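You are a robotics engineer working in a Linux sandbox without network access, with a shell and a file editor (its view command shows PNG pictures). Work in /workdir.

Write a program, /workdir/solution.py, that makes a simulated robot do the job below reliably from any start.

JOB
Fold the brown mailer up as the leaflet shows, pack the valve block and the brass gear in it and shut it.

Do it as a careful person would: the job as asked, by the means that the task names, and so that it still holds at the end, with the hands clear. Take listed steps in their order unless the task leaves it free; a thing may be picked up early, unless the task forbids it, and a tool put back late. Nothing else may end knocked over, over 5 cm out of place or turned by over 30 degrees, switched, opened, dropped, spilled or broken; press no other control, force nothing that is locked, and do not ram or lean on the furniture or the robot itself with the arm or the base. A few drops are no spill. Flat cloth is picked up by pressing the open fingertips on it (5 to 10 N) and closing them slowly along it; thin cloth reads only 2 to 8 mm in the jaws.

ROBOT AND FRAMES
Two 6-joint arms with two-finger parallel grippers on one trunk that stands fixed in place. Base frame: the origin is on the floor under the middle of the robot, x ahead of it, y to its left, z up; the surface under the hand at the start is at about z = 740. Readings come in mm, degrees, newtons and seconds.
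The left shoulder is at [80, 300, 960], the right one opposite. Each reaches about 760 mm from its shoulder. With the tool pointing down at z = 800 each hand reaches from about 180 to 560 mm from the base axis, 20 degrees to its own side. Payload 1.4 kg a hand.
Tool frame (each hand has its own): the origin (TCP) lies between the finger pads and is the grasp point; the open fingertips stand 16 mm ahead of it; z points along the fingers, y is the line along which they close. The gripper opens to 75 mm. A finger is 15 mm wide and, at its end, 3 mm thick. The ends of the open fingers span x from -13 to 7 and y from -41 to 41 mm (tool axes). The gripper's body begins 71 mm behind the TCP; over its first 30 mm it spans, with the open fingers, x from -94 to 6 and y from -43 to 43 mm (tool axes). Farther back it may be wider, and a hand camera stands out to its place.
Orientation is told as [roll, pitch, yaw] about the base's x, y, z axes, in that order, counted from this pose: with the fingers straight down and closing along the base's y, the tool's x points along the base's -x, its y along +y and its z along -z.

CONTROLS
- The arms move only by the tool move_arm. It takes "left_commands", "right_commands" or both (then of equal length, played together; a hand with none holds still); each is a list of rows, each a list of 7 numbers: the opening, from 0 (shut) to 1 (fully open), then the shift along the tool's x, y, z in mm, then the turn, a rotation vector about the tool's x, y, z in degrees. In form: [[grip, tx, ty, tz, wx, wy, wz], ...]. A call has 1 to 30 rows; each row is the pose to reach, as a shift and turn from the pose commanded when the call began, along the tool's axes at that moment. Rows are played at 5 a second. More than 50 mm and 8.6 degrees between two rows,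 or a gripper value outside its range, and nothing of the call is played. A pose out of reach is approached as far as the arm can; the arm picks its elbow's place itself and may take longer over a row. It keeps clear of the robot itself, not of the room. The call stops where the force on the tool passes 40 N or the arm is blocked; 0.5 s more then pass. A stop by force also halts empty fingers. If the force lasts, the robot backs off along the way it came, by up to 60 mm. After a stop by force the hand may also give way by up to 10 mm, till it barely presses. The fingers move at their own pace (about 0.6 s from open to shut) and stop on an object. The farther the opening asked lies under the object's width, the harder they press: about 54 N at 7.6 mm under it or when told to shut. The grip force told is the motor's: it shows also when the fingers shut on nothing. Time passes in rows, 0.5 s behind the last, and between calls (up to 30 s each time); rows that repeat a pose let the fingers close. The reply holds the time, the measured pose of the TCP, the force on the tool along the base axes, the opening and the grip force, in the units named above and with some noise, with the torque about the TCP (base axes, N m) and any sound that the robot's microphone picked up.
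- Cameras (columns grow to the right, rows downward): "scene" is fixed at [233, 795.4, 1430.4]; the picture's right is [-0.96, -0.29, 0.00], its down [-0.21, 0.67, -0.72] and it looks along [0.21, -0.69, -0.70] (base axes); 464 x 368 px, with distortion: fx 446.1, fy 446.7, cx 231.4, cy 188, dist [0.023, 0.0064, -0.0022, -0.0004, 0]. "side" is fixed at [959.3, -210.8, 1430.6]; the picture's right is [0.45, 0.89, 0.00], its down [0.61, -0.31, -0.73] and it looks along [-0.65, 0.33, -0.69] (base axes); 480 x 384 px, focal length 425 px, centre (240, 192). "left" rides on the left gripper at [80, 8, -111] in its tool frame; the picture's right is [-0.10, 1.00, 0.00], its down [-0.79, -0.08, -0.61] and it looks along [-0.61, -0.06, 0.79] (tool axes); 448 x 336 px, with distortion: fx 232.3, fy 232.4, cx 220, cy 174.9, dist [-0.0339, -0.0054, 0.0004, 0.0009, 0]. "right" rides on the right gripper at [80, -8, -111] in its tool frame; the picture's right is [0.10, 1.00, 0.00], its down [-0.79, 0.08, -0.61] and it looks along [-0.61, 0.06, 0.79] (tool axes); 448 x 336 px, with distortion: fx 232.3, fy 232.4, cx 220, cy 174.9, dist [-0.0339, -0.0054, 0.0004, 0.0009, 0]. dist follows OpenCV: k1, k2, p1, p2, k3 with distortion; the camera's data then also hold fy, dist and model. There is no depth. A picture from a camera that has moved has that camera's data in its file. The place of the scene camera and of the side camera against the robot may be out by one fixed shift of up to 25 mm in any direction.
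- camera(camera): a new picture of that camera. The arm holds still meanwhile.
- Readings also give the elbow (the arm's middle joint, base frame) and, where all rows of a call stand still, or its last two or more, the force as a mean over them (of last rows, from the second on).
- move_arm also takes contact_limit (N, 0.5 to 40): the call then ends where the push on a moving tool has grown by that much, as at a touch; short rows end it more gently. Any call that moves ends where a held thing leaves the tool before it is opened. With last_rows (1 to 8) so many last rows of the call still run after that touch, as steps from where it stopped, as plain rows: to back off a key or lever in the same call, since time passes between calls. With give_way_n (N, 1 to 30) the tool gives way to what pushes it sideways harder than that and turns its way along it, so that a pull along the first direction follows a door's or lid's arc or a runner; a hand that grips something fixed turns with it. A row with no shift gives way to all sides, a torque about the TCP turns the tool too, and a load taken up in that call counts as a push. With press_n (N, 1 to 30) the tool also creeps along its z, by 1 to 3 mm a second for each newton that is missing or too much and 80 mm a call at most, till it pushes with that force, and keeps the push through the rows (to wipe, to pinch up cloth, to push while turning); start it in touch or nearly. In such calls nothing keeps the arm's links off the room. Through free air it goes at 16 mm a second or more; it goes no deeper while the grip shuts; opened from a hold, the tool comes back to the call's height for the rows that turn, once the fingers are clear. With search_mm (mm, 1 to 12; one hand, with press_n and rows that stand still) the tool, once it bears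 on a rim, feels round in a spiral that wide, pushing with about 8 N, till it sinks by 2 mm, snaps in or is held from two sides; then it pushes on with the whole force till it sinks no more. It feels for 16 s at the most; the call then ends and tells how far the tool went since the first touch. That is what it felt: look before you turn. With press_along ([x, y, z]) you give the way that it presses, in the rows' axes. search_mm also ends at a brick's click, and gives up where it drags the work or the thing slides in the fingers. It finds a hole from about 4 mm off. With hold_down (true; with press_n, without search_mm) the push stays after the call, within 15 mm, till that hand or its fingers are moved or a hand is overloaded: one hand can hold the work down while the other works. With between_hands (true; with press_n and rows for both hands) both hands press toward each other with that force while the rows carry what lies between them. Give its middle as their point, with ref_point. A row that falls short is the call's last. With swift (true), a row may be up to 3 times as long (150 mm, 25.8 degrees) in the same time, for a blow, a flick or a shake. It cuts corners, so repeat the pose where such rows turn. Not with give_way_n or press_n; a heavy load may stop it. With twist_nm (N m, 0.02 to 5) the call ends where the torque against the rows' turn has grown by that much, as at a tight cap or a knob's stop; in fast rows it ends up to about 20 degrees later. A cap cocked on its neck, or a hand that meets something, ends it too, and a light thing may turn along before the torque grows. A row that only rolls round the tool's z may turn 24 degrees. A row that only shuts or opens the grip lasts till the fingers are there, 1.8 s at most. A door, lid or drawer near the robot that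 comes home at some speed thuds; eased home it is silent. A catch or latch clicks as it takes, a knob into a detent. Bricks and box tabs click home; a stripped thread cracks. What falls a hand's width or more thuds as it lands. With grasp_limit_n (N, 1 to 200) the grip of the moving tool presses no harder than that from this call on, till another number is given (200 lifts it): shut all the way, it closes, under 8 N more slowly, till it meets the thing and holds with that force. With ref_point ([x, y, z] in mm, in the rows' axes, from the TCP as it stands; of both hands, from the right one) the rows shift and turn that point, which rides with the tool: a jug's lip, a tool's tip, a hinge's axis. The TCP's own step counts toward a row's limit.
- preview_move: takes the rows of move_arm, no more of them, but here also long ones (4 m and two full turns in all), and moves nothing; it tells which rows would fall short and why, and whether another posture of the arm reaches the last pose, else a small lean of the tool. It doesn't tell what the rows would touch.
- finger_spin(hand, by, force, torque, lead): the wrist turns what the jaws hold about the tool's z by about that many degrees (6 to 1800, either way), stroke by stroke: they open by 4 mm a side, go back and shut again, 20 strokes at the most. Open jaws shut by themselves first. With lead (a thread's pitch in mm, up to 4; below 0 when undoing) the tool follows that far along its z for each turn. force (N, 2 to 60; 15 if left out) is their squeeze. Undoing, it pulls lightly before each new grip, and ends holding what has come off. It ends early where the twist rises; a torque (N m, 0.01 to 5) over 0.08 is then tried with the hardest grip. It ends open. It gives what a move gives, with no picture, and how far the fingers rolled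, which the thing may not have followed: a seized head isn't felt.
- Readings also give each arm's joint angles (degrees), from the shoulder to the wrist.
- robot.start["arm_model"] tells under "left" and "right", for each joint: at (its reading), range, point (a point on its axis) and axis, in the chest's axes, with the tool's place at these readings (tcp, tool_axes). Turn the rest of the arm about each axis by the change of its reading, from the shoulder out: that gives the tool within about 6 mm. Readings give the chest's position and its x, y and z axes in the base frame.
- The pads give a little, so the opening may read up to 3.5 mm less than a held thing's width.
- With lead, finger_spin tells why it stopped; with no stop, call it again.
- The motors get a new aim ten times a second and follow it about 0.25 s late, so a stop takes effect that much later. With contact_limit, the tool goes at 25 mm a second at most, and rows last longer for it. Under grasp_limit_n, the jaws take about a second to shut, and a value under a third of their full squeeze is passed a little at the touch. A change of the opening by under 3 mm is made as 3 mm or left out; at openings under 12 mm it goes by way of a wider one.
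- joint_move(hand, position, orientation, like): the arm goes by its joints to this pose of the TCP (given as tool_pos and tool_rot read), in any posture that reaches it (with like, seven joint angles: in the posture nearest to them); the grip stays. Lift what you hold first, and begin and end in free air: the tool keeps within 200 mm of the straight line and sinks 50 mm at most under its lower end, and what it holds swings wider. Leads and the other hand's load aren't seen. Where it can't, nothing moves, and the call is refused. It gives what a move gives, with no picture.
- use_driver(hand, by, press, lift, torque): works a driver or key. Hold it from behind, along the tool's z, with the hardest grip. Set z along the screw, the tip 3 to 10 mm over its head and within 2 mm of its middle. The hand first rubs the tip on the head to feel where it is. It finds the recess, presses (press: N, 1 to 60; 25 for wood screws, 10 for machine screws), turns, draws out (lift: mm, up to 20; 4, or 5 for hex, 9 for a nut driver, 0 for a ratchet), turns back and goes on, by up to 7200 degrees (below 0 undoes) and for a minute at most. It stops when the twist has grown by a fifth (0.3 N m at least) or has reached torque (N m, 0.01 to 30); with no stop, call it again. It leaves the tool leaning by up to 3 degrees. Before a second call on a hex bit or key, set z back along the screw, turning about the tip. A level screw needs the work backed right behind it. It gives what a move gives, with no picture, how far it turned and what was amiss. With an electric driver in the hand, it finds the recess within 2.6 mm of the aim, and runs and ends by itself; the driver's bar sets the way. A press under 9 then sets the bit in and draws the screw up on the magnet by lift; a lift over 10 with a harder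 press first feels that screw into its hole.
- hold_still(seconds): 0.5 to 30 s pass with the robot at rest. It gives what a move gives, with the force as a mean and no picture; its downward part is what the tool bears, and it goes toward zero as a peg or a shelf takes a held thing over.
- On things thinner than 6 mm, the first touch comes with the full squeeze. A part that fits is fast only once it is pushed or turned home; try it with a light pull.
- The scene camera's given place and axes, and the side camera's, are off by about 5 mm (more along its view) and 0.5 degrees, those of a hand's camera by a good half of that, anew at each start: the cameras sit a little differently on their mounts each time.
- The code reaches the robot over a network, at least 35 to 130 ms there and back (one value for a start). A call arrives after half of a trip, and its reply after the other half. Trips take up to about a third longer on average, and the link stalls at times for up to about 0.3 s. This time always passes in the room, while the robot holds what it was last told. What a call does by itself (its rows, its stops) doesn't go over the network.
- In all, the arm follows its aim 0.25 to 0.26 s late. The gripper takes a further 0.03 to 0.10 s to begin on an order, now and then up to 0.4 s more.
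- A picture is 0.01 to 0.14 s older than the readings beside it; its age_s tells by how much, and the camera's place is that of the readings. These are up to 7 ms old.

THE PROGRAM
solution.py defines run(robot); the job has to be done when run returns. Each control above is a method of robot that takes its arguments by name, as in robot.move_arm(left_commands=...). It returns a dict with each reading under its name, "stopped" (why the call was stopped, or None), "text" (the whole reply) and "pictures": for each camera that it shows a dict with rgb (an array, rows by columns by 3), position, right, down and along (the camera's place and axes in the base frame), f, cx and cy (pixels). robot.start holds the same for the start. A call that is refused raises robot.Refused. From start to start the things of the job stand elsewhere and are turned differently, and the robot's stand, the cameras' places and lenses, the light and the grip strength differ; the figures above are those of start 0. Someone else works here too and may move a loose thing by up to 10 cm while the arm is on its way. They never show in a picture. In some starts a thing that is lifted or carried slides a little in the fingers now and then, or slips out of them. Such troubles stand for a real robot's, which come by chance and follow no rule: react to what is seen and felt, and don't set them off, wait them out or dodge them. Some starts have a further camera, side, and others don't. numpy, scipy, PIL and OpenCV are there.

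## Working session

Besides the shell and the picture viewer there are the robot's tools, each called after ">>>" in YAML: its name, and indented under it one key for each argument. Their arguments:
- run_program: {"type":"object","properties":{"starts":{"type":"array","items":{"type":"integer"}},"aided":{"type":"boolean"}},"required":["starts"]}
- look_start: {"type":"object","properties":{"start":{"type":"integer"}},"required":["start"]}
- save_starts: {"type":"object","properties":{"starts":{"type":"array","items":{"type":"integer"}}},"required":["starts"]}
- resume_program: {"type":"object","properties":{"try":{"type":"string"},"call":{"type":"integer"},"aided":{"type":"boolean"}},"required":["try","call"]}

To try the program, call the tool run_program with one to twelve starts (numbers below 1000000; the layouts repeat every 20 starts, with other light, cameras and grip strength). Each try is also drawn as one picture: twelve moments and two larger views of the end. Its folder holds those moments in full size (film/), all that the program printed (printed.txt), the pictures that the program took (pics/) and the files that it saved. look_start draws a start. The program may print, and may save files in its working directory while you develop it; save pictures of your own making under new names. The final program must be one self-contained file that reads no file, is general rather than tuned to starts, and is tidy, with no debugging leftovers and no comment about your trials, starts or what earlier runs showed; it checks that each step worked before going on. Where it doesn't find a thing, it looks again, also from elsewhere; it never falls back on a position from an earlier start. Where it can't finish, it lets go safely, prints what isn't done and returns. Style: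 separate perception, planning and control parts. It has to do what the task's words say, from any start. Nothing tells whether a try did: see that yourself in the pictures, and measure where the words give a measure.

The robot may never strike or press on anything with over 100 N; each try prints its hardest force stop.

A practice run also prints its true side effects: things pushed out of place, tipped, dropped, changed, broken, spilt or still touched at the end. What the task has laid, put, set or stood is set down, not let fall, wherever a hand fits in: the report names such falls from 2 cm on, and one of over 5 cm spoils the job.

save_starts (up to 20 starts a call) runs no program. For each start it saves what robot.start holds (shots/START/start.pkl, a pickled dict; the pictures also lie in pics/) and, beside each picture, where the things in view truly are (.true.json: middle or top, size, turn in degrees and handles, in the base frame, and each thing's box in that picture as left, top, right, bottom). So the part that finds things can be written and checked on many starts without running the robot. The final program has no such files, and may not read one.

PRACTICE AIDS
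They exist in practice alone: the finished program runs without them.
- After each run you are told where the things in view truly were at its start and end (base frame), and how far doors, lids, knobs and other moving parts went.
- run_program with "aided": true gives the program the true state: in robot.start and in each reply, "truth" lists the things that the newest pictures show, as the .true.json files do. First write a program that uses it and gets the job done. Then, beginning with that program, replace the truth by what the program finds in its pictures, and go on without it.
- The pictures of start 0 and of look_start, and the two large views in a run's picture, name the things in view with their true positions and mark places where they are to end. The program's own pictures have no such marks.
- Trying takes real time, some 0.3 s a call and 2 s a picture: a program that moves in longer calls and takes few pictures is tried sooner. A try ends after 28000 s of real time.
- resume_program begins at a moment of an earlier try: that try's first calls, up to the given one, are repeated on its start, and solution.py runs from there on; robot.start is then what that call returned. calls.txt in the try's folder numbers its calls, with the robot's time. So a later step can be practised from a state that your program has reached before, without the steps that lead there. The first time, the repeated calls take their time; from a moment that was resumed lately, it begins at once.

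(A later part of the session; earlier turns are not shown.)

```bash
cd /workdir && cat src/c_perception.py src/d_planning.py
```

```text
# ======================================================================
# Perception
# ======================================================================


class View:
    """A picture, where its camera stood, and which of its pixels the robot hides."""

    def __init__(self, picture, hand=None, joints=None):
        self.hand, self.joints = hand, joints
        self.rgb = picture["rgb"]
        axes = np.c_[picture["right"], picture["down"], picture["along"]]
        self.reported = self.pose = pose(picture["position"], nearest_rotation(axes))
        self.focal = np.array([picture["f"], picture.get("fy", picture["f"])])
        self.centre = np.array([picture["cx"], picture["cy"]])
        self.dist = np.array(picture.get("dist", np.zeros(5)), float)
        logs = np.log(self.rgb.astype(np.float32) + 10)
        self.warmth = logs[..., 0] - (logs[..., 1] + logs[..., 2]) / 2
        self.light = logs.mean(2)
        self.hidden = np.zeros(self.light.shape, np.uint8)

    def project(self, points, at=None):
        """Pixels and depths of points of the base frame."""
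        local = apply(inverse(self.pose if at is None else at), points)
        depth = local[..., 2]
        x, y = np.moveaxis(local[..., :2] / np.maximum(depth, 1.0)[..., None], -1, 0)
        k1, k2, p1, p2, k3 = self.dist
        r = np.minimum(x * x + y * y, 2.5)
        gain = 1 + r * (k1 + r * (k2 + r * k3))
        bent = np.stack([x * gain + 2 * p1 * x * y + p2 * (r + 2 * x * x),
                         y * gain + 2 * p2 * x * y + p1 * (r + 2 * y * y)], -1)
        return bent * self.focal + self.centre, depth

    def hide(self, parts, margin):
        """Marks the pixels that these convex bodies cover."""
        covered = np.zeros_like(self.hidden)
        for part in parts:
            pixels, depth = self.project(part)
            if (depth > 5).sum() >= 3:
                hull = cv2.convexHull(np.clip(pixels[depth > 5], -3000, 3000).astype(np.int32))
                cv2.fillConvexPoly(covered, hull, 1)
        self.hidden |= cv2.dilate(covered, np.ones((2 * margin + 1,) * 2, np.uint8))

    def sample(self, image, pixels):
        """Values of an image at pixels, and whether these can be seen."""
        maps = np.clip(pixels, -99, 9999).astype(np.float32).reshape(-1, pixels.shape[-2], 2)
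        values = cv2.remap(image, maps, None, cv2.INTER_LINEAR, borderMode=cv2.BORDER_REPLICATE)
        seen = cv2.remap(self.hidden, maps, None, cv2.INTER_NEAREST, borderValue=1) == 0
        return values.reshape(pixels.shape[:-1] + image.shape[2:]), seen.reshape(pixels.shape[:-1])


def _edge_samples(step=4.0):
    """Points along the panels' borders: panel, point and outward direction in the flat blank."""
    panels, points, outward = [], [], []
    for index, outline in enumerate(OUTLINES.values()):
        following = np.roll(outline, -1, 0)
        normal = np.sign(np.cross(outline, following).sum(0)[2]) * Z
        for a, b in zip(outline, following):
            count = int(np.linalg.norm(b - a) // step)
            panels += [index] * count
            points += [a + (b - a) * (k + 0.5) / count for k in range(count)]
            outward += [np.cross(unit(b - a), normal)] * count
    return np.array(panels), np.array(points), np.array(outward)


def _within(outline, points):
    """Which points lie inside a polygon."""
    x, y = points[..., 0, None], points[..., 1, None]
    a, b = outline, np.roll(outline, -1, 0)
    crossing = a[:, 0] + (y - a[:, 1]) * (b[:, 0] - a[:, 0]) / (b[:, 1] - a[:, 1] + 1e-9)
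    return (((a[:, 1] > y) != (b[:, 1] > y)) & (x < crossing)).sum(-1) % 2 == 1


EDGE_PANEL, EDGE_POINT, EDGE_OUTWARD = _edge_samples()
ON_RIM_OF_BLANK = ~np.any([_within(outline, EDGE_POINT + reach * EDGE_OUTWARD)
                           for outline in OUTLINES.values() for reach in (2, 5, 8)], 0)


def find_steps(view, image, pixels, normals, reach, least):
    """How far along each normal the image drops most steeply, and where it does so clearly."""
    steps = np.arange(-reach - 3, reach + 3.01, 0.5)
    line = pixels[:, None] + steps[:, None] * normals[:, None]
    across = normals[:, None, ::-1] * (1, -1)
    profiles, seen = view.sample(image, np.array([line + k * across for k in (-1.5, 0, 1.5)]))
    drop = cv2.filter2D(profiles.mean(0), -1, np.array([[1, 1, 1, 1, 0.7, 0, -0.7, -1, -1, -1, -1]]) / 4.7)
    usable = cv2.erode(seen[1].astype(np.uint8), np.ones((1, 11), np.uint8)) > 0
    drop[~usable | (np.abs(steps) > reach)] = 0
    best = np.clip(np.argmax(drop * np.exp(-0.35 * (steps / reach) ** 2), 1), 1, len(steps) - 2)
    before, peak, after = (drop[np.arange(len(best)), best + k] for k in (-1, 0, 1))
    offsets = steps[best] + 0.5 * np.clip(0.5 * (before - after) / (before - 2 * peak + after - 1e-9), -1, 1)
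    return offsets, (peak > least) & (before > 0) & (after > 0)


class Sighting:
    """The pose of a hand's camera against the flat blank, fitted to the blank's outline."""

    def __init__(self, view, frame, place):
        """place: numbers the spots where the blank has lain"""
        self.view, self.place = view, place
        points = apply(frame, EDGE_POINT[ON_RIM_OF_BLANK])
        outward = EDGE_OUTWARD[ON_RIM_OF_BLANK] @ frame[:3, :3].T
        camera = view.pose
        for reach in (40, 30, 20, 12, 8, 5, 4, 4):
            pixels, depth = view.project(points, camera)
            along = unit(view.project(points + np.cross(Z, outward), camera)[0] - pixels)
            normals = along[:, ::-1] * (1, -1)
            normals *= np.sign(((view.project(points + outward, camera)[0] - pixels) * normals).sum(1))[:, None]
            thickness = np.abs(((view.project(points + Z * CARD / 2, camera)[0] - pixels) * normals).sum(1))
            offsets, found = find_steps(view, view.warmth, pixels, normals, reach, 0.12)
            found &= depth > 30
            targets = pixels + normals * (offsets - thickness)[:, None]

            def misses(x):
                moved = view.project(points[found], camera @ small_motion(x))[0]
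                return ((moved - targets[found]) * normals[found]).sum(1)

            for _ in range(4):
                miss = misses(np.zeros(6))
                jac = np.array([(misses(0.01 * e) - miss) / 0.01 for e in np.eye(6)]).T
                weighted = jac.T / (1 + (6 * miss / reach) ** 2)
                information = weighted @ jac + np.diag([1, 1, 1, 10, 10, 10]) * reach ** 2 / 500
                camera = camera @ small_motion(-np.linalg.solve(information, weighted @ miss))
        self.camera = inverse(frame) @ camera
        self.support = int((np.abs(miss) < 1).sum())
        self.good = self.support > 70 and self.support > 0.7 * len(miss)
        spread = np.linalg.inv(information) + np.diag([0.5, 0.5, 0.5, 0.15, 0.15, 0.15]) ** 2
        self.weight = np.linalg.cholesky(np.linalg.inv(spread)).T


def calibrate(calibrations, frames, sightings):
    """Both arms' calibrations and the blank's frames that agree best with the sightings."""
    def unpack(x):
        fitted = {hand: Calibration(calibrations[hand].model, x[12 * k:12 * k + 12]) for k, hand in enumerate(HANDS)}
        return fitted, [on_table(*spot, TABLE) for spot in x[24:].reshape(-1, 3)]

    known = {}

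    def camera(calibration, view):
        key = id(view), calibration.errors.tobytes()
        if key not in known:
            known[key] = calibration.camera(view.joints, view.reported)
        return known[key]

    def misses(x):
        fitted, spots = unpack(x)
        rows = [s.weight @ motion_vector(inverse(spots[s.place] @ s.camera) @ camera(fitted[s.view.hand], s.view))
                for s in sightings]
        return np.concatenate(rows + [x[:24] / np.tile(Calibration.SPREAD, 2), (x - start)[24:] / 100])

    start = np.concatenate([calibrations[hand].errors for hand in HANDS] + [(*f[:2, 3], yaw_of(f)) for f in frames])
    return unpack(least_squares(misses, start, loss="soft_l1", f_scale=2.5, max_nfev=10).x)


# ======================================================================
# Planning: tool poses for the left hand in the mailer's frame; the right hand mirrors them
# ======================================================================

MIRROR = np.diag([1.0, -1.0, 1.0, 1.0])


def attitude(lean, swing=0.0, spin=0.0):
    """The hand leans outward by lean, that lean is swung toward the robot, and the hand spins about its fingers."""
    return turn(Z, swing) @ turn(X, -lean) @ from_rpy(0, 0, spin)


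class Way(NamedTuple):
    """A way point: the tool's pose, the opening, and the force with which a point of the tool pushes."""
    pose: np.ndarray
    opening: float
    force: np.ndarray = np.zeros(3)
    point: np.ndarray = TIP

    def shifted(self, shift):
        return self._replace(pose=pose(shift) @ self.pose)

    def pushing(self, force):
        return self._replace(force=np.array(force, float))

    def toward(self, other, share):
        rot = between(self.pose, other.pose, share)[:3, :3]
        opening, force, point, place = (a + share * (b - a) for a, b in zip(
            (*self[1:], apply(self.pose, self.point)), (*other[1:], apply(other.pose, other.point))))
        return Way(pose(place - rot @ point, rot), opening, force, point)


def fingertip_at(place, rot, opening=0.0, finger=1):
    """The way point that puts the inner edge of one fingertip at a place."""
    point = TIP + finger * opening / 2 * Y
    return Way(pose(np.array(place, float) - rot @ point, rot), opening, point=point)


def placed(hand, frame, path):
    """A path planned for the left hand, for this hand in the base frame."""
    flip = np.eye(4) if hand == "left" else MIRROR
    return [Way(frame @ flip @ way.pose @ flip, way.opening, (frame @ flip)[:3, :3] @ way.force, apply(flip, way.point))
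            for way in path]


def unplaced(hand, frame, way):
    """The reverse of placed, for one way point."""
    flip = np.eye(4) if hand == "left" else MIRROR
    return placed(hand, flip @ inverse(frame) @ flip, [way])[0]


def withdrawn(way, distance):
    """A way point drawn back along the fingers."""
    return way.shifted(-distance * way.pose[:3, 2])


def looking_at(target, distance, rot):
    """The tool pose that aims the hand's camera at a point."""
    return pose(target - rot @ (CAMERA_AT + distance * CAMERA_ALONG), rot)


CREASE_MOMENT = 1.95  # N mm for each mm of a crease's length
ABOVE_TABLE = 2.0


def finger_attitude(heading, tilt, lean):
    """The fingers close along a heading; the hand leans along it, and tilts across it to its camera's side."""
    return turn(Z, heading) @ turn(X, -lean) @ turn(Y, -tilt) @ from_rpy(0, 0, 0)


class Flap(NamedTuple):
    """A flap that lies flat and is lifted by its edge with the inner face of one open finger."""
    hinge: np.ndarray
    outward: np.ndarray
    length: float
    moment: float
    thrust: float
    rot: np.ndarray
    finger: int

    def way(self, reach, height, push=(0, 0), across=0.0, rot=None, opening=OPENING):
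        place = self.hinge + reach * self.outward + height * Z + across * Y
        way = fingertip_at(place, self.rot if rot is None else rot, opening, self.finger)
        return way.pushing(push[0] * self.outward + push[1] * Z)

    def catching(self):
        """Down beside the edge and against it; the finger stays on the table till it bears on the edge."""
        beside, thrust = self.length + 6, min(self.thrust, 9)
        return [self.way(beside, 10), self.way(beside, ABOVE_TABLE, (0, -4)),
                self.way(self.length, ABOVE_TABLE, (-thrust, -5)), self.way(self.length, ABOVE_TABLE, (-thrust, -3)),
                self.way(self.length, ABOVE_TABLE, (-thrust, -1)), self.way(self.length, ABOVE_TABLE, (-thrust, 0)),
                self.way(self.length, ABOVE_TABLE + 1, (-self.thrust, 0))]

    def on_edge(self, angle, share=1.0):
        """The fingertip bears on the edge, along the flap; friction carries the flap."""
        along, across = share * self.thrust, share * min(1, angle / 13) * self.moment / self.length
        push = -along * cos(angle) - across * sin(angle), across * cos(angle) - along * sin(angle)
        return self.way(self.length * cos(angle), ABOVE_TABLE + self.length * sin(angle), push)

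    def on_pad(self, angle, **more):
        """The edge of the raised flap lies against the finger's pad."""
        across = self.moment / self.length
        along = np.interp(angle, (25, 60), (1.2, 0)) * across
        push = -along * cos(angle) - across * sin(angle), across * cos(angle) - along * sin(angle)
        return self.way(self.length * cos(angle) + CARD / 2 * sin(angle), self.length * sin(angle) - 16, push, **more)

    def on_face(self, angle, lever, moment, **more):
        force = moment / lever
        return self.way(lever * cos(angle) + CARD / 2 * sin(angle), CARD / 2 * (1 - cos(angle)) + lever * sin(angle),
                        (-force * sin(angle), force * cos(angle)), **more)


WALL_MOMENT = CREASE_MOMENT * 2 * EAR_HINGE
FRONT = Flap(np.array([-HALF_DEPTH, 24, 0]), -X, WALL, WALL_MOMENT, 10, finger_attitude(-90, 15, -5), -1)
BACK_EAR = Flap(np.array([83, EAR_HINGE, 0]), Y, EAR, CREASE_MOMENT * 58, 8, finger_attitude(0, 12, 6), 1)
SIDE_WALL = Flap(np.array([0, HALF_WIDTH, 0]), Y, 129.8, CREASE_MOMENT * 115, 5, finger_attitude(0, 25, 5), 1)


def holding(u, v, tilt=35.0, back=8.0):
    """Shut fingertips on the card; the hand is narrow along u."""
    return fingertip_at((u, v, CARD + 5 * sin(tilt) + 3 * sin(back)), finger_attitude(-90, tilt, -back))


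HOLDING_IN_LINE = holding(36, -8, 35, -20)
HOLDING_ASIDE = fingertip_at((0, 42, CARD + 2.5), finger_attitude(0, 18, 14))
HOLDING_OUTSIDE = fingertip_at((15, 151, CARD + 2.5), finger_attitude(0, 10, 26))
REST = Way(pose((-60, 300, 200), finger_attitude(-45, 10, 0)), OPENING)


def lift_path(flap, angle):
    """From the caught edge up to an angle."""
    return [flap.on_edge(a) for a in np.linspace(0, angle, int(angle // 6) + 1)[1:]]


def sprung_back(angle):
    """Where a crease comes to rest after it was folded to an angle."""
    return 0.57 * (angle - 12)


def release_path(flap, angle):
    """Back down to where the flap rests, and off its edge."""
    rest = sprung_back(angle)
    back = [flap.on_edge(a, share) for a, share in zip(np.linspace(angle, rest, 4), (0.7, 0.5, 0.3, 0))]
    return back + [back[-1].shifted(10 * flap.outward + 3 * Z)]


def wall_moment(angle):
    """What it takes to hold a wall at an angle; near the floor its ears press on the side walls."""
    return np.interp(angle, (0, 13, 133, 146), (0, 1, 1, 2.5)) * WALL_MOMENT


def sweep(way_at, start, end, step=8):
    return [way_at(a) for a in np.linspace(start, end, int(abs(end - start) // step) + 2)]


def slack(path):
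    return [way.pushing((0, 0, 0)) for way in path]


def behind_back_wall(angle, lever, v, gap):
    """A place outside the back wall, or the lid that goes on from it, and the push that holds the wall there."""
    bend = min(angle, 13) * max(0, 1 - WALL / lever)
    outward = np.array([sin(angle + bend), 0, -cos(angle + bend)])
    top = np.array([HALF_DEPTH + WALL * cos(angle), v, CARD / 2 + WALL * sin(angle)])
    place = top + (lever - WALL) * np.cross(outward, Y) + (CARD / 2 + gap) * outward
    return place, -outward * wall_moment(angle) / lever


def ear_root_path():
    """One open finger slides in under the raised ear, wedges it up and lifts the back wall by the ear's root."""
    flat, steep, thrust = attitude(62, 10), attitude(38, 5), np.array([0, -6, 0])
    path = [fingertip_at((u, v, z), flat, OPENING) for u, v, z in ((95, 165, 50), (97, 152, 9), (104, 112, 5))]
    path += [fingertip_at((106, v, 3), rot, OPENING).pushing(thrust * k) for v, rot, k in ((103, flat, 0.5), (98, steep, 1))]
    for angle in (0, 6, 13, 22, 32, 42, 52):
        place, push = behind_back_wall(angle, 49.5, 98, -3)
        path.append(fingertip_at(place, turn(Y, -0.8 * angle) @ steep, OPENING).pushing(push + thrust))
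    return path


def at_back_wall(angle):
    """Shut fingers carry the lid's far end over, and move down to the wall for the last of the way."""
    share = np.interp(angle, (80, 115), (0, 1))
    rot = between(pose(rot=attitude(72, 10)), pose(rot=finger_attitude(-90, 42, 5)), share)[:3, :3]
    place, push = behind_back_wall(angle, np.interp(angle, (95, 115, 138), (176, 125, 66)), 84 - 20 * share, 7 - 3.5 * share)
    point = TIP - 24 * (1 - share) * Z
    return Way(pose(place - rot @ point, rot), 0.0, push, point)


def at_front_wall(angle):
    """The near finger pushes the wall over; the wall's top passes between the fingers."""
    rot = finger_attitude(-90, np.interp(angle, (40, 80), (15, 35)), -np.interp(angle, (100, 150), (5, 10)))
    more = dict(rot=rot, across=np.interp(angle, (70, 130), (0, 22)), opening=np.interp(angle, (45, 100), (OPENING, 24)))
    return FRONT.on_pad(angle, **more) if angle < 85 else FRONT.on_face(angle, np.interp(angle, (110, 140), (45, 50)), 0.7 * WALL_MOMENT, **more)


def nudging_front_wall(angle):
    return FRONT.on_face(angle, 50, 0.3 * WALL_MOMENT, rot=finger_attitude(-90, 38, -25), across=36, opening=0).shifted(-3 * X)


def ear_pose(wall, wall_angle, angle):
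    return Mailer(np.eye(4), {wall: wall_angle, f"left {wall} ear": angle}).panel_poses()[f"left {wall} ear"]


def at_ear(wall, wall_angle, angle):
    """Shut fingers on the outer face of the left ear of the front or back wall."""
    panel, lever = ear_pose(wall, wall_angle, angle), 40
    if wall == "front":
        u, gap = -HALF_DEPTH - np.interp(angle, (60, 120), (12, 20)), 5.5
        rot = finger_attitude(-90, np.interp(angle, (60, 130), (42, 38)), np.interp(angle, (0, 150), (-8, 8)))
    else:
        u, gap = HALF_DEPTH + np.interp(angle, (20, 90), (36, 25)), 4
        rot = finger_attitude(0, np.interp(angle, (20, 100), (12, 32)), np.interp(angle, (10, 90, 150), (62, 30, 25)))
    place = apply(panel, (u, EAR_HINGE + lever, -gap))
    return fingertip_at(place, rot).pushing(panel[:3, 2] * CREASE_MOMENT * 58 / lever)


def on_back_ear(wall_angle, opening=0.0):
    """The fingers take the back wall's ear by its faces and turn with the wall."""
    place = apply(ear_pose("back", wall_angle, 90), (HALF_DEPTH + 33, EAR_HINGE + 37, CARD / 2))
    return fingertip_at(place, finger_attitude(0, wall_angle - 45, 0), opening, 0)


def at_side(angle):
    """Up to 90 degrees the side rises as one; from there to 270 the inner wall rolls over, ending between the fingers."""
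    bend = max(angle - 90, 0)
    angles = {"left outer": min(angle, 90), "left rim": min(bend, 90), "left inner": max(bend - 90, 0)}
    panel = Mailer(np.eye(4), angles).panel_poses()["left inner"]
    lever = np.interp(angle, (40, 90), (45, 34))
    rot = finger_attitude(0, np.interp(angle, (10, 70, 150), (12, 30, 38)), np.interp(angle, (10, 90, 180, 250), (62, 22, 18, 0)))
    place = apply(panel, (0, 168.1 + lever, -np.interp(angle, (90, 180, 230), (5, 3, 0))))
    across = (HALF_WIDTH + CARD / 2 - place[1]) / rot[1, 1]
    opening = np.interp(angle, (90, 130), (0, 60)) if angle < 180 else min(60, across + 2)
    force = CREASE_MOMENT * 112 / (lever + np.interp(angle, (90, 105), (70, 3))) * panel[:3, 2]
    if angle > 180:
        force[1] = -np.interp(angle, (180, 240), (0, 2))
    return fingertip_at(place, rot, opening, -1).pushing(force)


def on_rim(opening, height=0.0, force=0.0):
    """The fingers straddle the double wall, and the palm lies over its top."""
    rot = finger_attitude(0, 43, 0)
    return Way(pose(np.array([-30, 94.5, 68 + height]) - rot @ PALM, rot), opening, -force * Z, PALM)


def at_foot_of_side(opening, lean=0.0):
    """The fingertips straddle the double wall just over the floor."""
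    return fingertip_at((0, 100.5 - max(opening, 12) / 2 + 3 * (opening > 0), 9.5), finger_attitude(0, 28, lean), opening, 0)


def at_item(opening, height=0.0, tilt=35.0):
    """The fingers reach down the sides of an item, in the item's own frame."""
    return fingertip_at((2, 0, 5.5 + height), finger_attitude(0, tilt, 0), opening, 0)


def lid_panel(name, lid=0.0, tuck=0.0, wing=0.0):
    return Mailer(np.eye(4), {"back": 90, "lid": lid, "tuck": tuck, "left wing": wing}).panel_poses()[name]


LID_ROOT, LID_END = HALF_DEPTH + WALL, HALF_DEPTH + WALL + LID


def on_front_wall(opening):
    return fingertip_at((-HALF_DEPTH, 25, 38), finger_attitude(-90, 30, 0), opening, 0)


def at_wing(angle):
    """The near finger pushes the wing round; the far one comes up behind the lid and bears against it."""
    panel, lever = lid_panel("left wing", wing=angle), 36
    rot = finger_attitude(-90, np.interp(angle, (0, 60, 115), (52, 58, 76)), 0)
    place = apply(panel, (LID_ROOT + 50, HALF_LID + lever, -np.interp(angle, (0, 90), (5, 0))))
    opening = min(60, HALF_DEPTH + CARD / 2 + np.interp(angle, (105, 135), (14, 0)) - place[0])
    force = CREASE_MOMENT * 100 / lever * panel[:3, 2]
    force[0] = min(force[0], 0)
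    return fingertip_at(place, rot, opening, -1).pushing(force * np.interp(angle, (130, 165), (1, 0)))


def on_tuck(angle, opening=0.0):
    """The fingers take the tuck by its faces and turn with it; opened, the upper one pushes it on."""
    place = apply(lid_panel("tuck", tuck=angle), (LID_END + 41, 25, 0 if opening else CARD / 2))
    return fingertip_at(place, finger_attitude(-90, 45, -min(angle, 72)), opening, 1)


def over_tuck(depth):
    """The open jaws go down over the lid, so that the near finger folds the tuck in between them."""
    opening = np.interp(depth, (0, 25), (58, 50))
    place = (HALF_DEPTH + CARD / 2 + opening - 50 + np.interp(depth, (-25, -5), (6, 0)), 20, WALL + LID + 4.5 - depth)
    force = np.interp(depth, (-25, 0, 25), (0, 4, 6)) * np.array([0.15, 0, -1])
    return fingertip_at(place, finger_attitude(-90, 35, 0), opening, 1).pushing(force)


def on_lid(angle, lean, opening, depth=41.0):
    """The far finger bears on the lid: with its pad on the lid's end where it leans more than the lid, else with its tip."""
    rot, up = finger_attitude(-90, 35, -lean), np.array([-sin(max(angle, lean)), 0, cos(max(angle, lean))])
    place = apply(lid_panel("lid", lid=angle), (LID_END + CARD / 2, 20, 0)) - depth * up + 3 * sin(angle) * Z
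    force = (-np.interp(angle, (0, 13, 40), (0, 1.5, 0)), 0, -np.interp(angle, (13, 40), (5, 4.5)))
    return fingertip_at(place, rot, opening, 1).pushing(force)


def closing_lid(angle):
    """Lid and tuck lie between the jaws, which keep the tuck folded far enough to pass the front wall."""
    return on_lid(angle, np.interp(angle, (0, 8, 32, 66), (0, 16, 40, 38)), np.interp(angle, (40, 66), (50, 47)))
```

```bash
cd /workdir && cat src/e_control.py src/f_job.py
```

```text
# ======================================================================
# Control
# ======================================================================


class Trouble(Exception):
    """A step did not go as planned."""


class Slip(Trouble):
    """The fingers lost touch with what was between them."""


class Hand:
    """One arm: what it last read and what it was last told."""

    def __init__(self, name, start):
        self.name = name
        self.model = ArmModel(start["arm_model"][name], np.array(start["chest position"]))
        self.calibration = Calibration(self.model)
        self.read(start)
        self.halt(min(self.width, OPENING))

    def read(self, reply):
        self.reading = pose(reply[f"{self.name}_tool_pos"], from_rpy(*reply[f"{self.name}_tool_rot"]))
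        self.joints = np.array(reply[f"{self.name}_joint angles"])[ArmModel.JOINTS]
        self.width = reply[f"{self.name}_gripper_width"]
        self.squeeze = reply[f"{self.name}_gripper_force"]
        self.force = np.array(reply[f"{self.name}_ft_force"])
        self.torque = np.array(reply[f"{self.name}_ft_torque"])

    def push(self, point):
        """The force with which a point of the tool pushes; the joints with least friction count most."""
        tool, points, axes = self.model.chain(self.joints)
        borne = np.cross(axes, (tool[:3, 3] - points) / 1000) @ self.force + axes @ self.torque
        levers = np.cross(axes, (apply(tool, point) - points) / 1000)
        return -np.linalg.lstsq(levers / ArmModel.DRAG[:, None], borne / ArmModel.DRAG, rcond=None)[0]

    @property
    def pose(self):
        """Where the tool truly is."""
        return self.calibration.correction(self.joints) @ self.reading

    def halt(self, opening):
        """The command now stands where the tool is."""
        self.command, self.aim = self.reading, Way(self.pose, opening)
        self.aimed_joints, self.heading = self.joints + self.calibration.offsets(self.joints), np.zeros(6)

    def command_for(self, way, slow=True):
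        """The pose to command next: it makes up for calibration, friction and the force wanted."""
        joints = self.model.solve(way.pose, self.aimed_joints)[0]
        self.heading = np.clip(self.heading + (joints - self.aimed_joints) / 0.4, -1, 1) * slow
        lead = (self.model.FRICTION * self.heading - self.calibration.offsets(joints)
                + self.model.deflection(joints, apply(way.pose, way.point), way.force))
        self.aim, self.aimed_joints = way, joints
        return self.model.chain(joints + lead)[0] @ inverse(self.model.chain(joints)[0]) @ way.pose


class Body:
    """Moves the hands through true poses and takes pictures."""

    def __init__(self, robot):
        self.robot = robot
        self.hands = {name: Hand(name, robot.start) for name in HANDS}
        self.cameras = set(robot.start["pictures"])
        self.heard = []

    def __getitem__(self, name):
        return self.hands[name]

    def _take_in(self, reply):
        for hand in self.hands.values():
            hand.read(reply)
        self.heard += [str(value) for key, value in reply.items() if key == "heard" and value]

    def _rows(self, paths, step, spin):
        """Paths of equal length, cut in step into way points of one row each."""
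        rows = [{name: self[name].aim for name in paths}]
        for ways in zip(*paths.values()):
            last, count = rows[-1], 1
            for name, way in zip(paths, ways):
                change = motion_vector(inverse(last[name].pose) @ way.pose)
                count = max(count, np.linalg.norm(change[:3]) / step, np.linalg.norm(change[3:]) / spin,
                            np.linalg.norm(way.force - last[name].force) / 4)
            count = int(np.ceil(count))
            rows += [{name: last[name].toward(way, k / count) for name, way in zip(paths, ways)}
                     for k in range(1, count + 1)]
        return rows[1:]

    def _send(self, order, names, **arguments):
        try:
            reply = order(**arguments)
        except self.robot.Refused as refusal:
            raise Trouble(f"a move was refused ({refusal})") from None
        self._take_in(reply)
        for reason in filter(None, [reply["stopped"]] + [text for key, text in reply.items() if "out of reach" in key]):
            for name in names:
                self[name].halt(self[name].aim.opening)
            raise (Slip if "left the tool" in reason else Trouble)(reason)

    def follow(self, paths, step=10.0, spin=5.0, carrying=False, **options):
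        """Plays a path for each hand named; step and spin limit the mm and degrees of a row."""
        rows = self._rows(paths, step, spin)
        while rows:
            arguments, played = {}, 30
            for name in paths:
                hand, origin = self[name], inverse(self[name].command)
                arguments[f"{name}_commands"] = table = []
                for row in rows[:played]:
                    hand.command = hand.command_for(row[name])
                    grip = float(np.clip(row[name].opening / OPENING, 0, 1))
                    table.append([grip] + motion_vector(origin @ hand.command).tolist())
            try:
                self._send(self.robot.move_arm, paths, **arguments, **options)
            except Slip as slip:
                if carrying:
                    raise
                row = re.search(r"row (\d+)", str(slip))
                played = min(int(row[1]) if row else played, len(rows) - 1, played - 1)
            rows = rows[played:]

    def move(self, name, *path, **options):
        self.follow({name: path}, **options)

    def grip(self, name, opening, **options):
        self.move(name, *[self[name].aim._replace(opening=opening)] * 3, **options)

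    def jump(self, name, way):
        """Through free air, by the joints; the opening stays."""
        hand = self[name]
        hand.command = hand.command_for(way._replace(opening=hand.aim.opening), slow=False)
        self._send(self.robot.joint_move, [name], hand=name, position=hand.command[:3, 3].tolist(),
                   orientation=to_rpy(hand.command[:3, :3]).tolist())

    def wait(self, seconds=0.5):
        self._take_in(self.robot.hold_still(seconds=seconds))

    def look(self, camera):
        picture = self.robot.camera(camera=camera)["pictures"][camera]
        if camera in HANDS:
            view = View(picture, camera, self[camera].joints)
            view.pose = self[camera].calibration.camera(view.joints, view.reported)
        else:
            view = View(picture)
        for name, hand in self.hands.items():
            parts = [apply(hand.pose, part) for part in hand_parts(hand.width)]
            view.hide(parts[:-1] if name == camera else parts + hand.model.links(hand.joints), 7)
        return view


# ======================================================================
# The job
# ======================================================================

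HOLD_FORCE = 18.0


class Job:
    """The steps of the job; self.mailer is what was last seen of the mailer."""

    def __init__(self, body, mailer):
        self.body, self.mailer = body, mailer
        self.holds = {}

    def place(self, hand, *path):
        return placed(hand, self.mailer.frame, path)

    def move(self, hand, *path, **options):
        """Plays a path planned in the mailer's frame; a hand that holds the mailer pushes against it."""
        paths = {hand: self.place(hand, *path)}
        if OTHER[hand] in self.holds:
            hold = self.holds[OTHER[hand]]
            paths[OTHER[hand]] = [hold.pushing(hold.force - 0.85 * way.force * (1, 1, 0)) for way in paths[hand]]
        self.body.follow(paths, **options)

    def travel(self, hand, *path):
        self.move(hand, *path, step=35, spin=6)

    def here(self, hand):
        """The way point that a hand aims at, in the mailer's frame."""
        return unplaced(hand, self.mailer.frame, self.body[hand].aim).pushing((0, 0, 0))

    def rest(self, *hands):
        self.body.follow({hand: placed(hand, pose((380, 0, TABLE)), [REST]) for hand in hands}, step=35, spin=6)

    def hold(self, hand, way, force=HOLD_FORCE):
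        self.travel(hand, withdrawn(way, 90), withdrawn(way, 12))
        self.move(hand, way, way.pushing(-force * Z))
        self.holds[hand] = self.body[hand].aim

    def let_go(self, hand):
        del self.holds[hand]
        way = self.here(hand)
        self.move(hand, way, way.shifted(8 * Z))
        self.travel(hand, withdrawn(way.shifted(8 * Z), 90))

    def drag(self, goal, grips):
        """Both hands press on the card and slide it to a frame."""
        start = self.mailer.frame
        self.body.follow({hand: self.place(hand, withdrawn(grips[hand], 90), withdrawn(grips[hand], 12)) for hand in HANDS},
                         step=35, spin=6)
        paths = {}
        for hand in HANDS:
            ways = [placed(hand, between(start, goal, share), [grips[hand]])[0] for share in np.linspace(0, 1, 5)]
            push = 5.5 * unit(ways[-1].pose[:3, 3] - ways[0].pose[:3, 3]) - 8 * Z
            paths[hand] = ([ways[0].pushing(-8 * Z)] + [way.pushing(push) for way in ways]
                           + [ways[-1].pushing(push), ways[-1], ways[-1].shifted(10 * Z)])
        self.body.follow(paths)
        self.mailer = Mailer(goal, self.mailer.angles)
        self.body.follow({hand: self.place(hand, withdrawn(self.here(hand), 90)) for hand in HANDS}, step=35)

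    def lift_edge(self, hand, flap, angle):
        """Catches a flap's edge and lifts it; tells whether the finger still has it."""
        self.travel(hand, flap.way(flap.length + 6, 80), flap.way(flap.length + 6, 20))
        self.move(hand, *flap.catching(), *lift_path(flap, angle), step=4)
        way = self.body[hand].aim
        ahead = (apply(self.body[hand].pose, way.point) - apply(way.pose, way.point)) @ unit(way.force)
        self.move(hand, *release_path(flap, angle))
        return ahead

    def note(self, **angles):
        self.mailer = self.mailer.folded({name.replace("_", " "): angle for name, angle in angles.items()})

    def lift_by_ear_root(self, hand):
        path = ear_root_path()
        self.travel(hand, path[0])
        self.move(hand, *path[1:], step=6)
        self.trace(hand, "root")
        self.move(hand, *slack(path[:6:-1]))
        self.travel(hand, self.here(hand).shifted((0, 40, 5)), self.here(hand).shifted((0, 80, 25)))

    def push_lid(self, hand, start, to):
        path = sweep(at_back_wall, start - 12, to)
        entry = slack(path)[0]
        self.travel(hand, entry.shifted((-30, 130, 40)), entry.shifted((0, 100, 0)))
        self.move(hand, entry, *path[1:], path[-1])
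        self.trace(hand, "lid")
        self.move(hand, *slack(sweep(at_back_wall, to, sprung_back(to) - 8)))
        self.travel(hand, self.here(hand).shifted((0, 100, 0)), self.here(hand).shifted((-30, 130, 20)))

    def push_front_wall(self, hand, start):
        entry = slack([at_front_wall(start)])[0]
        self.travel(hand, entry.shifted((-10, 0, 90)), entry.shifted((-10, 0, 15)))
        self.move(hand, entry.shifted(-10 * X), entry, *sweep(at_front_wall, start, 132))
        self.finish_front_wall(hand)

    def finish_front_wall(self, hand):
        for angle in range(136, 166, 4):
            self.move(hand, at_front_wall(angle - 2), at_front_wall(angle))
            if np.linalg.norm(self.body[hand].force) > (22 if angle > 155 else 30):
                break
        self.trace(hand, f"front {angle}")
        self.move(hand, *slack(sweep(at_front_wall, angle, 80)))
        self.travel(hand, self.here(hand).shifted((0, 10, 70)))

    def nudge_front_wall(self, hand):
        path = sweep(nudging_front_wall, 55, 96)
        self.travel(hand, withdrawn(path[0], 90), withdrawn(path[0], 25))
        self.move(hand, *path, path[-1])
        self.trace(hand, "nudge")
        self.move(hand, *slack(path[::-3]), withdrawn(slack(path)[1], 60))

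    def fold_ear(self, hand, wall, to=170):
        def way_at(angle):
            stands = self.mailer.angles[wall]
            return at_ear(wall, stands - np.interp(angle, (110, 160), (0, 10 if wall == "front" else 4)), angle)
        start = self.mailer.angles[f"{hand} {wall} ear"]
        entry = slack([way_at(start)])[0]
        behind = -(18 if wall == "front" else 10) * ear_pose(wall, self.mailer.angles[wall], start)[:3, 2]
        self.travel(hand, withdrawn(entry, 90).shifted(behind + 30 * Z), withdrawn(entry, 35).shifted(behind))
        self.move(hand, entry.shifted(behind), entry, *sweep(way_at, start, to), way_at(to))
        self.trace(hand, wall)
        self.move(hand, *slack(sweep(way_at, to, 80)))
        self.travel(hand, withdrawn(self.here(hand), 90))

    def hold_back_wall(self, hand):
        start = self.mailer.angles["back"]
        entry = on_back_ear(start, 40)
        self.travel(hand, entry.shifted((-70, 0, 80)), entry.shifted((-35, 0, 40)))
        self.move(hand, entry)
        self.move(hand, *[on_back_ear(start)] * 5, grasp_limit_n=200)
        self.trace(hand, "pinch")
        self.turn_back_wall(hand, 76)

    def turn_back_wall(self, hand, to):
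        self.move(hand, *sweep(lambda angle: on_back_ear(angle).pushing(-np.interp(angle, (40, 70), (4, 12)) * Z),
                               self.mailer.angles["back"], to))
        self.holds[hand] = self.body[hand].aim
        self.note(back=to)
        self.trace(hand, "up")

    def raise_side(self, hand):
        entry = slack([at_side(8)])[0]
        self.travel(hand, withdrawn(entry, 60).shifted(40 * Z), withdrawn(entry, 35))
        self.move(hand, entry, *sweep(at_side, 8, 105))
        self.trace(hand, "105")

    def roll_side(self, hand):
        for a, b in ((105, 165), (165, 180), (180, 195), (195, 255)):
            self.move(hand, *sweep(at_side, a, b))
            self.trace(hand, b)

    def seat_side(self, hand):
        for _ in range(4):
            self.move(hand, at_foot_of_side(34, 7), *[at_foot_of_side(0, 7)] * 4, *[at_foot_of_side(0)] * 3, grasp_limit_n=200, spin=2)
            self.trace(hand, "pinch")
            if self.body[hand].width < 10.5:
                break
        self.move(hand, *[at_foot_of_side(20)] * 3, on_rim(20, 5))
        self.move(hand, *[on_rim(0, 5)] * 6, grasp_limit_n=7)
        for force in (8, 14, 18, 22):
            self.move(hand, *[on_rim(0, 0, force)] * 2)
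            if np.linalg.norm(self.body[hand].force) > 30:
                break
        self.trace(hand, force)
        self.move(hand, *[on_rim(20, 0, force)] * 3)
        self.trace(hand, "open")
        self.move(hand, on_rim(24), on_rim(24, 6))

    def hold_side(self, hand):
        self.move(hand, on_rim(24, 3), on_rim(24, 0, 6), *[on_rim(0, 0, 14)] * 5, grasp_limit_n=25)
        self.holds[hand] = self.body[hand].aim

    def release(self, hand, opening=36):
        del self.holds[hand]
        way = self.here(hand)
        self.move(hand, way, way, *[way._replace(opening=opening)] * 3)
        self.travel(hand, self.here(hand).shifted((-10, 0, 35)), self.here(hand).shifted((-30, 0, 80)))

    def hold_front_wall(self, hand):
        entry = on_front_wall(36)
        self.travel(hand, entry.shifted((-10, 30, 85)), entry.shifted((0, 0, 45)))
        self.move(hand, entry, *[on_front_wall(0)] * 5, on_front_wall(0).pushing(-15 * Z), grasp_limit_n=200)
        self.holds[hand] = self.body[hand].aim
        self.trace(hand, "front")

    def fold_wing(self, hand):
        start = self.mailer.angles[f"{hand} wing"]
        entry = slack([at_wing(start)])[0]
        behind = -10 * lid_panel("left wing", wing=start)[:3, 2]
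        self.travel(hand, entry.shifted(behind + (-40, 130, 60)), entry.shifted(behind + (0, 55, 15)))
        self.move(hand, entry.shifted(behind), entry, *sweep(at_wing, start, 90))
        self.trace(hand, "wing 90")
        self.move(hand, *sweep(at_wing, 90, 170), *[at_wing(170)] * 2, grasp_limit_n=25)
        self.trace(hand, "wing 170")
        self.move(hand, *slack(sweep(at_wing, 170, 75, 16)))
        self.travel(hand, self.here(hand).shifted((0, 70, 25)))

    def pack(self, hand, frame, width, spot):
        opening = min(width + 26, OPENING)
        self.body.move(hand, *placed(hand, frame, [at_item(opening, 110), at_item(opening, 30)]), step=35, spin=6)
        self.body.move(hand, *placed(hand, frame, [at_item(opening), at_item(opening), *[at_item(0)] * 5]), grasp_limit_n=200)
        sunk = apply(self.body[hand].pose, TIP)[2] - apply(self.body[hand].aim.pose, TIP)[2]
        self.trace(hand, "grasp")
        self.body.move(hand, *placed(hand, frame, [at_item(0, 85)]), step=20)
        down = at_item(0, sunk).shifted((*spot, CARD))
        self.move(hand, down.shifted((-70, 130, 85)), down.shifted((-55, 0, 85)), down.shifted((-6, 0, 80)), step=25)
        self.move(hand, down.shifted((-3, 0, 40)), down, down.pushing(-1 * Z))
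        self.trace(hand, "down")
        free = down._replace(opening=width + 12)
        self.move(hand, *[free] * 3, free.shifted(25 * Z))
        self.travel(hand, withdrawn(free.shifted(25 * Z), 110))

    def bend_tuck(self, hand):
        entry = on_tuck(0, 44).shifted(20 * X)
        self.travel(hand, withdrawn(entry, 55).shifted((-30, 30, 0)), withdrawn(entry, 45))
        self.move(hand, entry, *[on_tuck(0)] * 5, grasp_limit_n=200)
        self.trace(hand, "pinch")
        self.move(hand, *sweep(lambda angle: on_tuck(angle).pushing((min(angle / 6, 2), 0, -8)), 0, 72))
        self.trace(hand, "bent")
        for a, b in ((72, 100),):
            self.move(hand, *sweep(lambda angle: on_tuck(angle, 22).pushing((2, 0, -5.5)), a, b))
            self.trace(hand, b)
        self.move(hand, *sweep(lambda angle: on_tuck(angle, 22), 100, 72), on_tuck(55, 34))
        self.travel(hand, withdrawn(self.here(hand), 50))

    def shut(self, hand):
        entry = over_tuck(-40)
        self.travel(hand, entry.shifted((-40, 30, 35)), entry.shifted(15 * Z))
        for a, b in ((-40, 40),):
            self.move(hand, *sweep(over_tuck, a, b))
            self.trace(hand, b)
        for a, b in ((0, 15), (15, 30), (30, 45), (45, 58), (58, 66)):
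            self.move(hand, *sweep(closing_lid, a, b, 5))
            self.trace(hand, b)
        self.move(hand, on_lid(69, 16, 47), on_lid(72, 0, 50), on_lid(75, -8, OPENING), on_lid(80, -8, OPENING))
        self.trace(hand, 80)
        for force in (4, 8, 14):
            self.move(hand, *[on_lid(90, -8, OPENING).pushing(-force * Z)] * 3)
            self.trace(hand, f"press {force}")
        self.move(hand, self.here(hand), self.here(hand).shifted(30 * Z), step=4)
        self.trace(hand, "up")
        self.travel(hand, withdrawn(self.here(hand), 110))

    def trace(self, hand, tag):
        sh(self, hand, tag)
```

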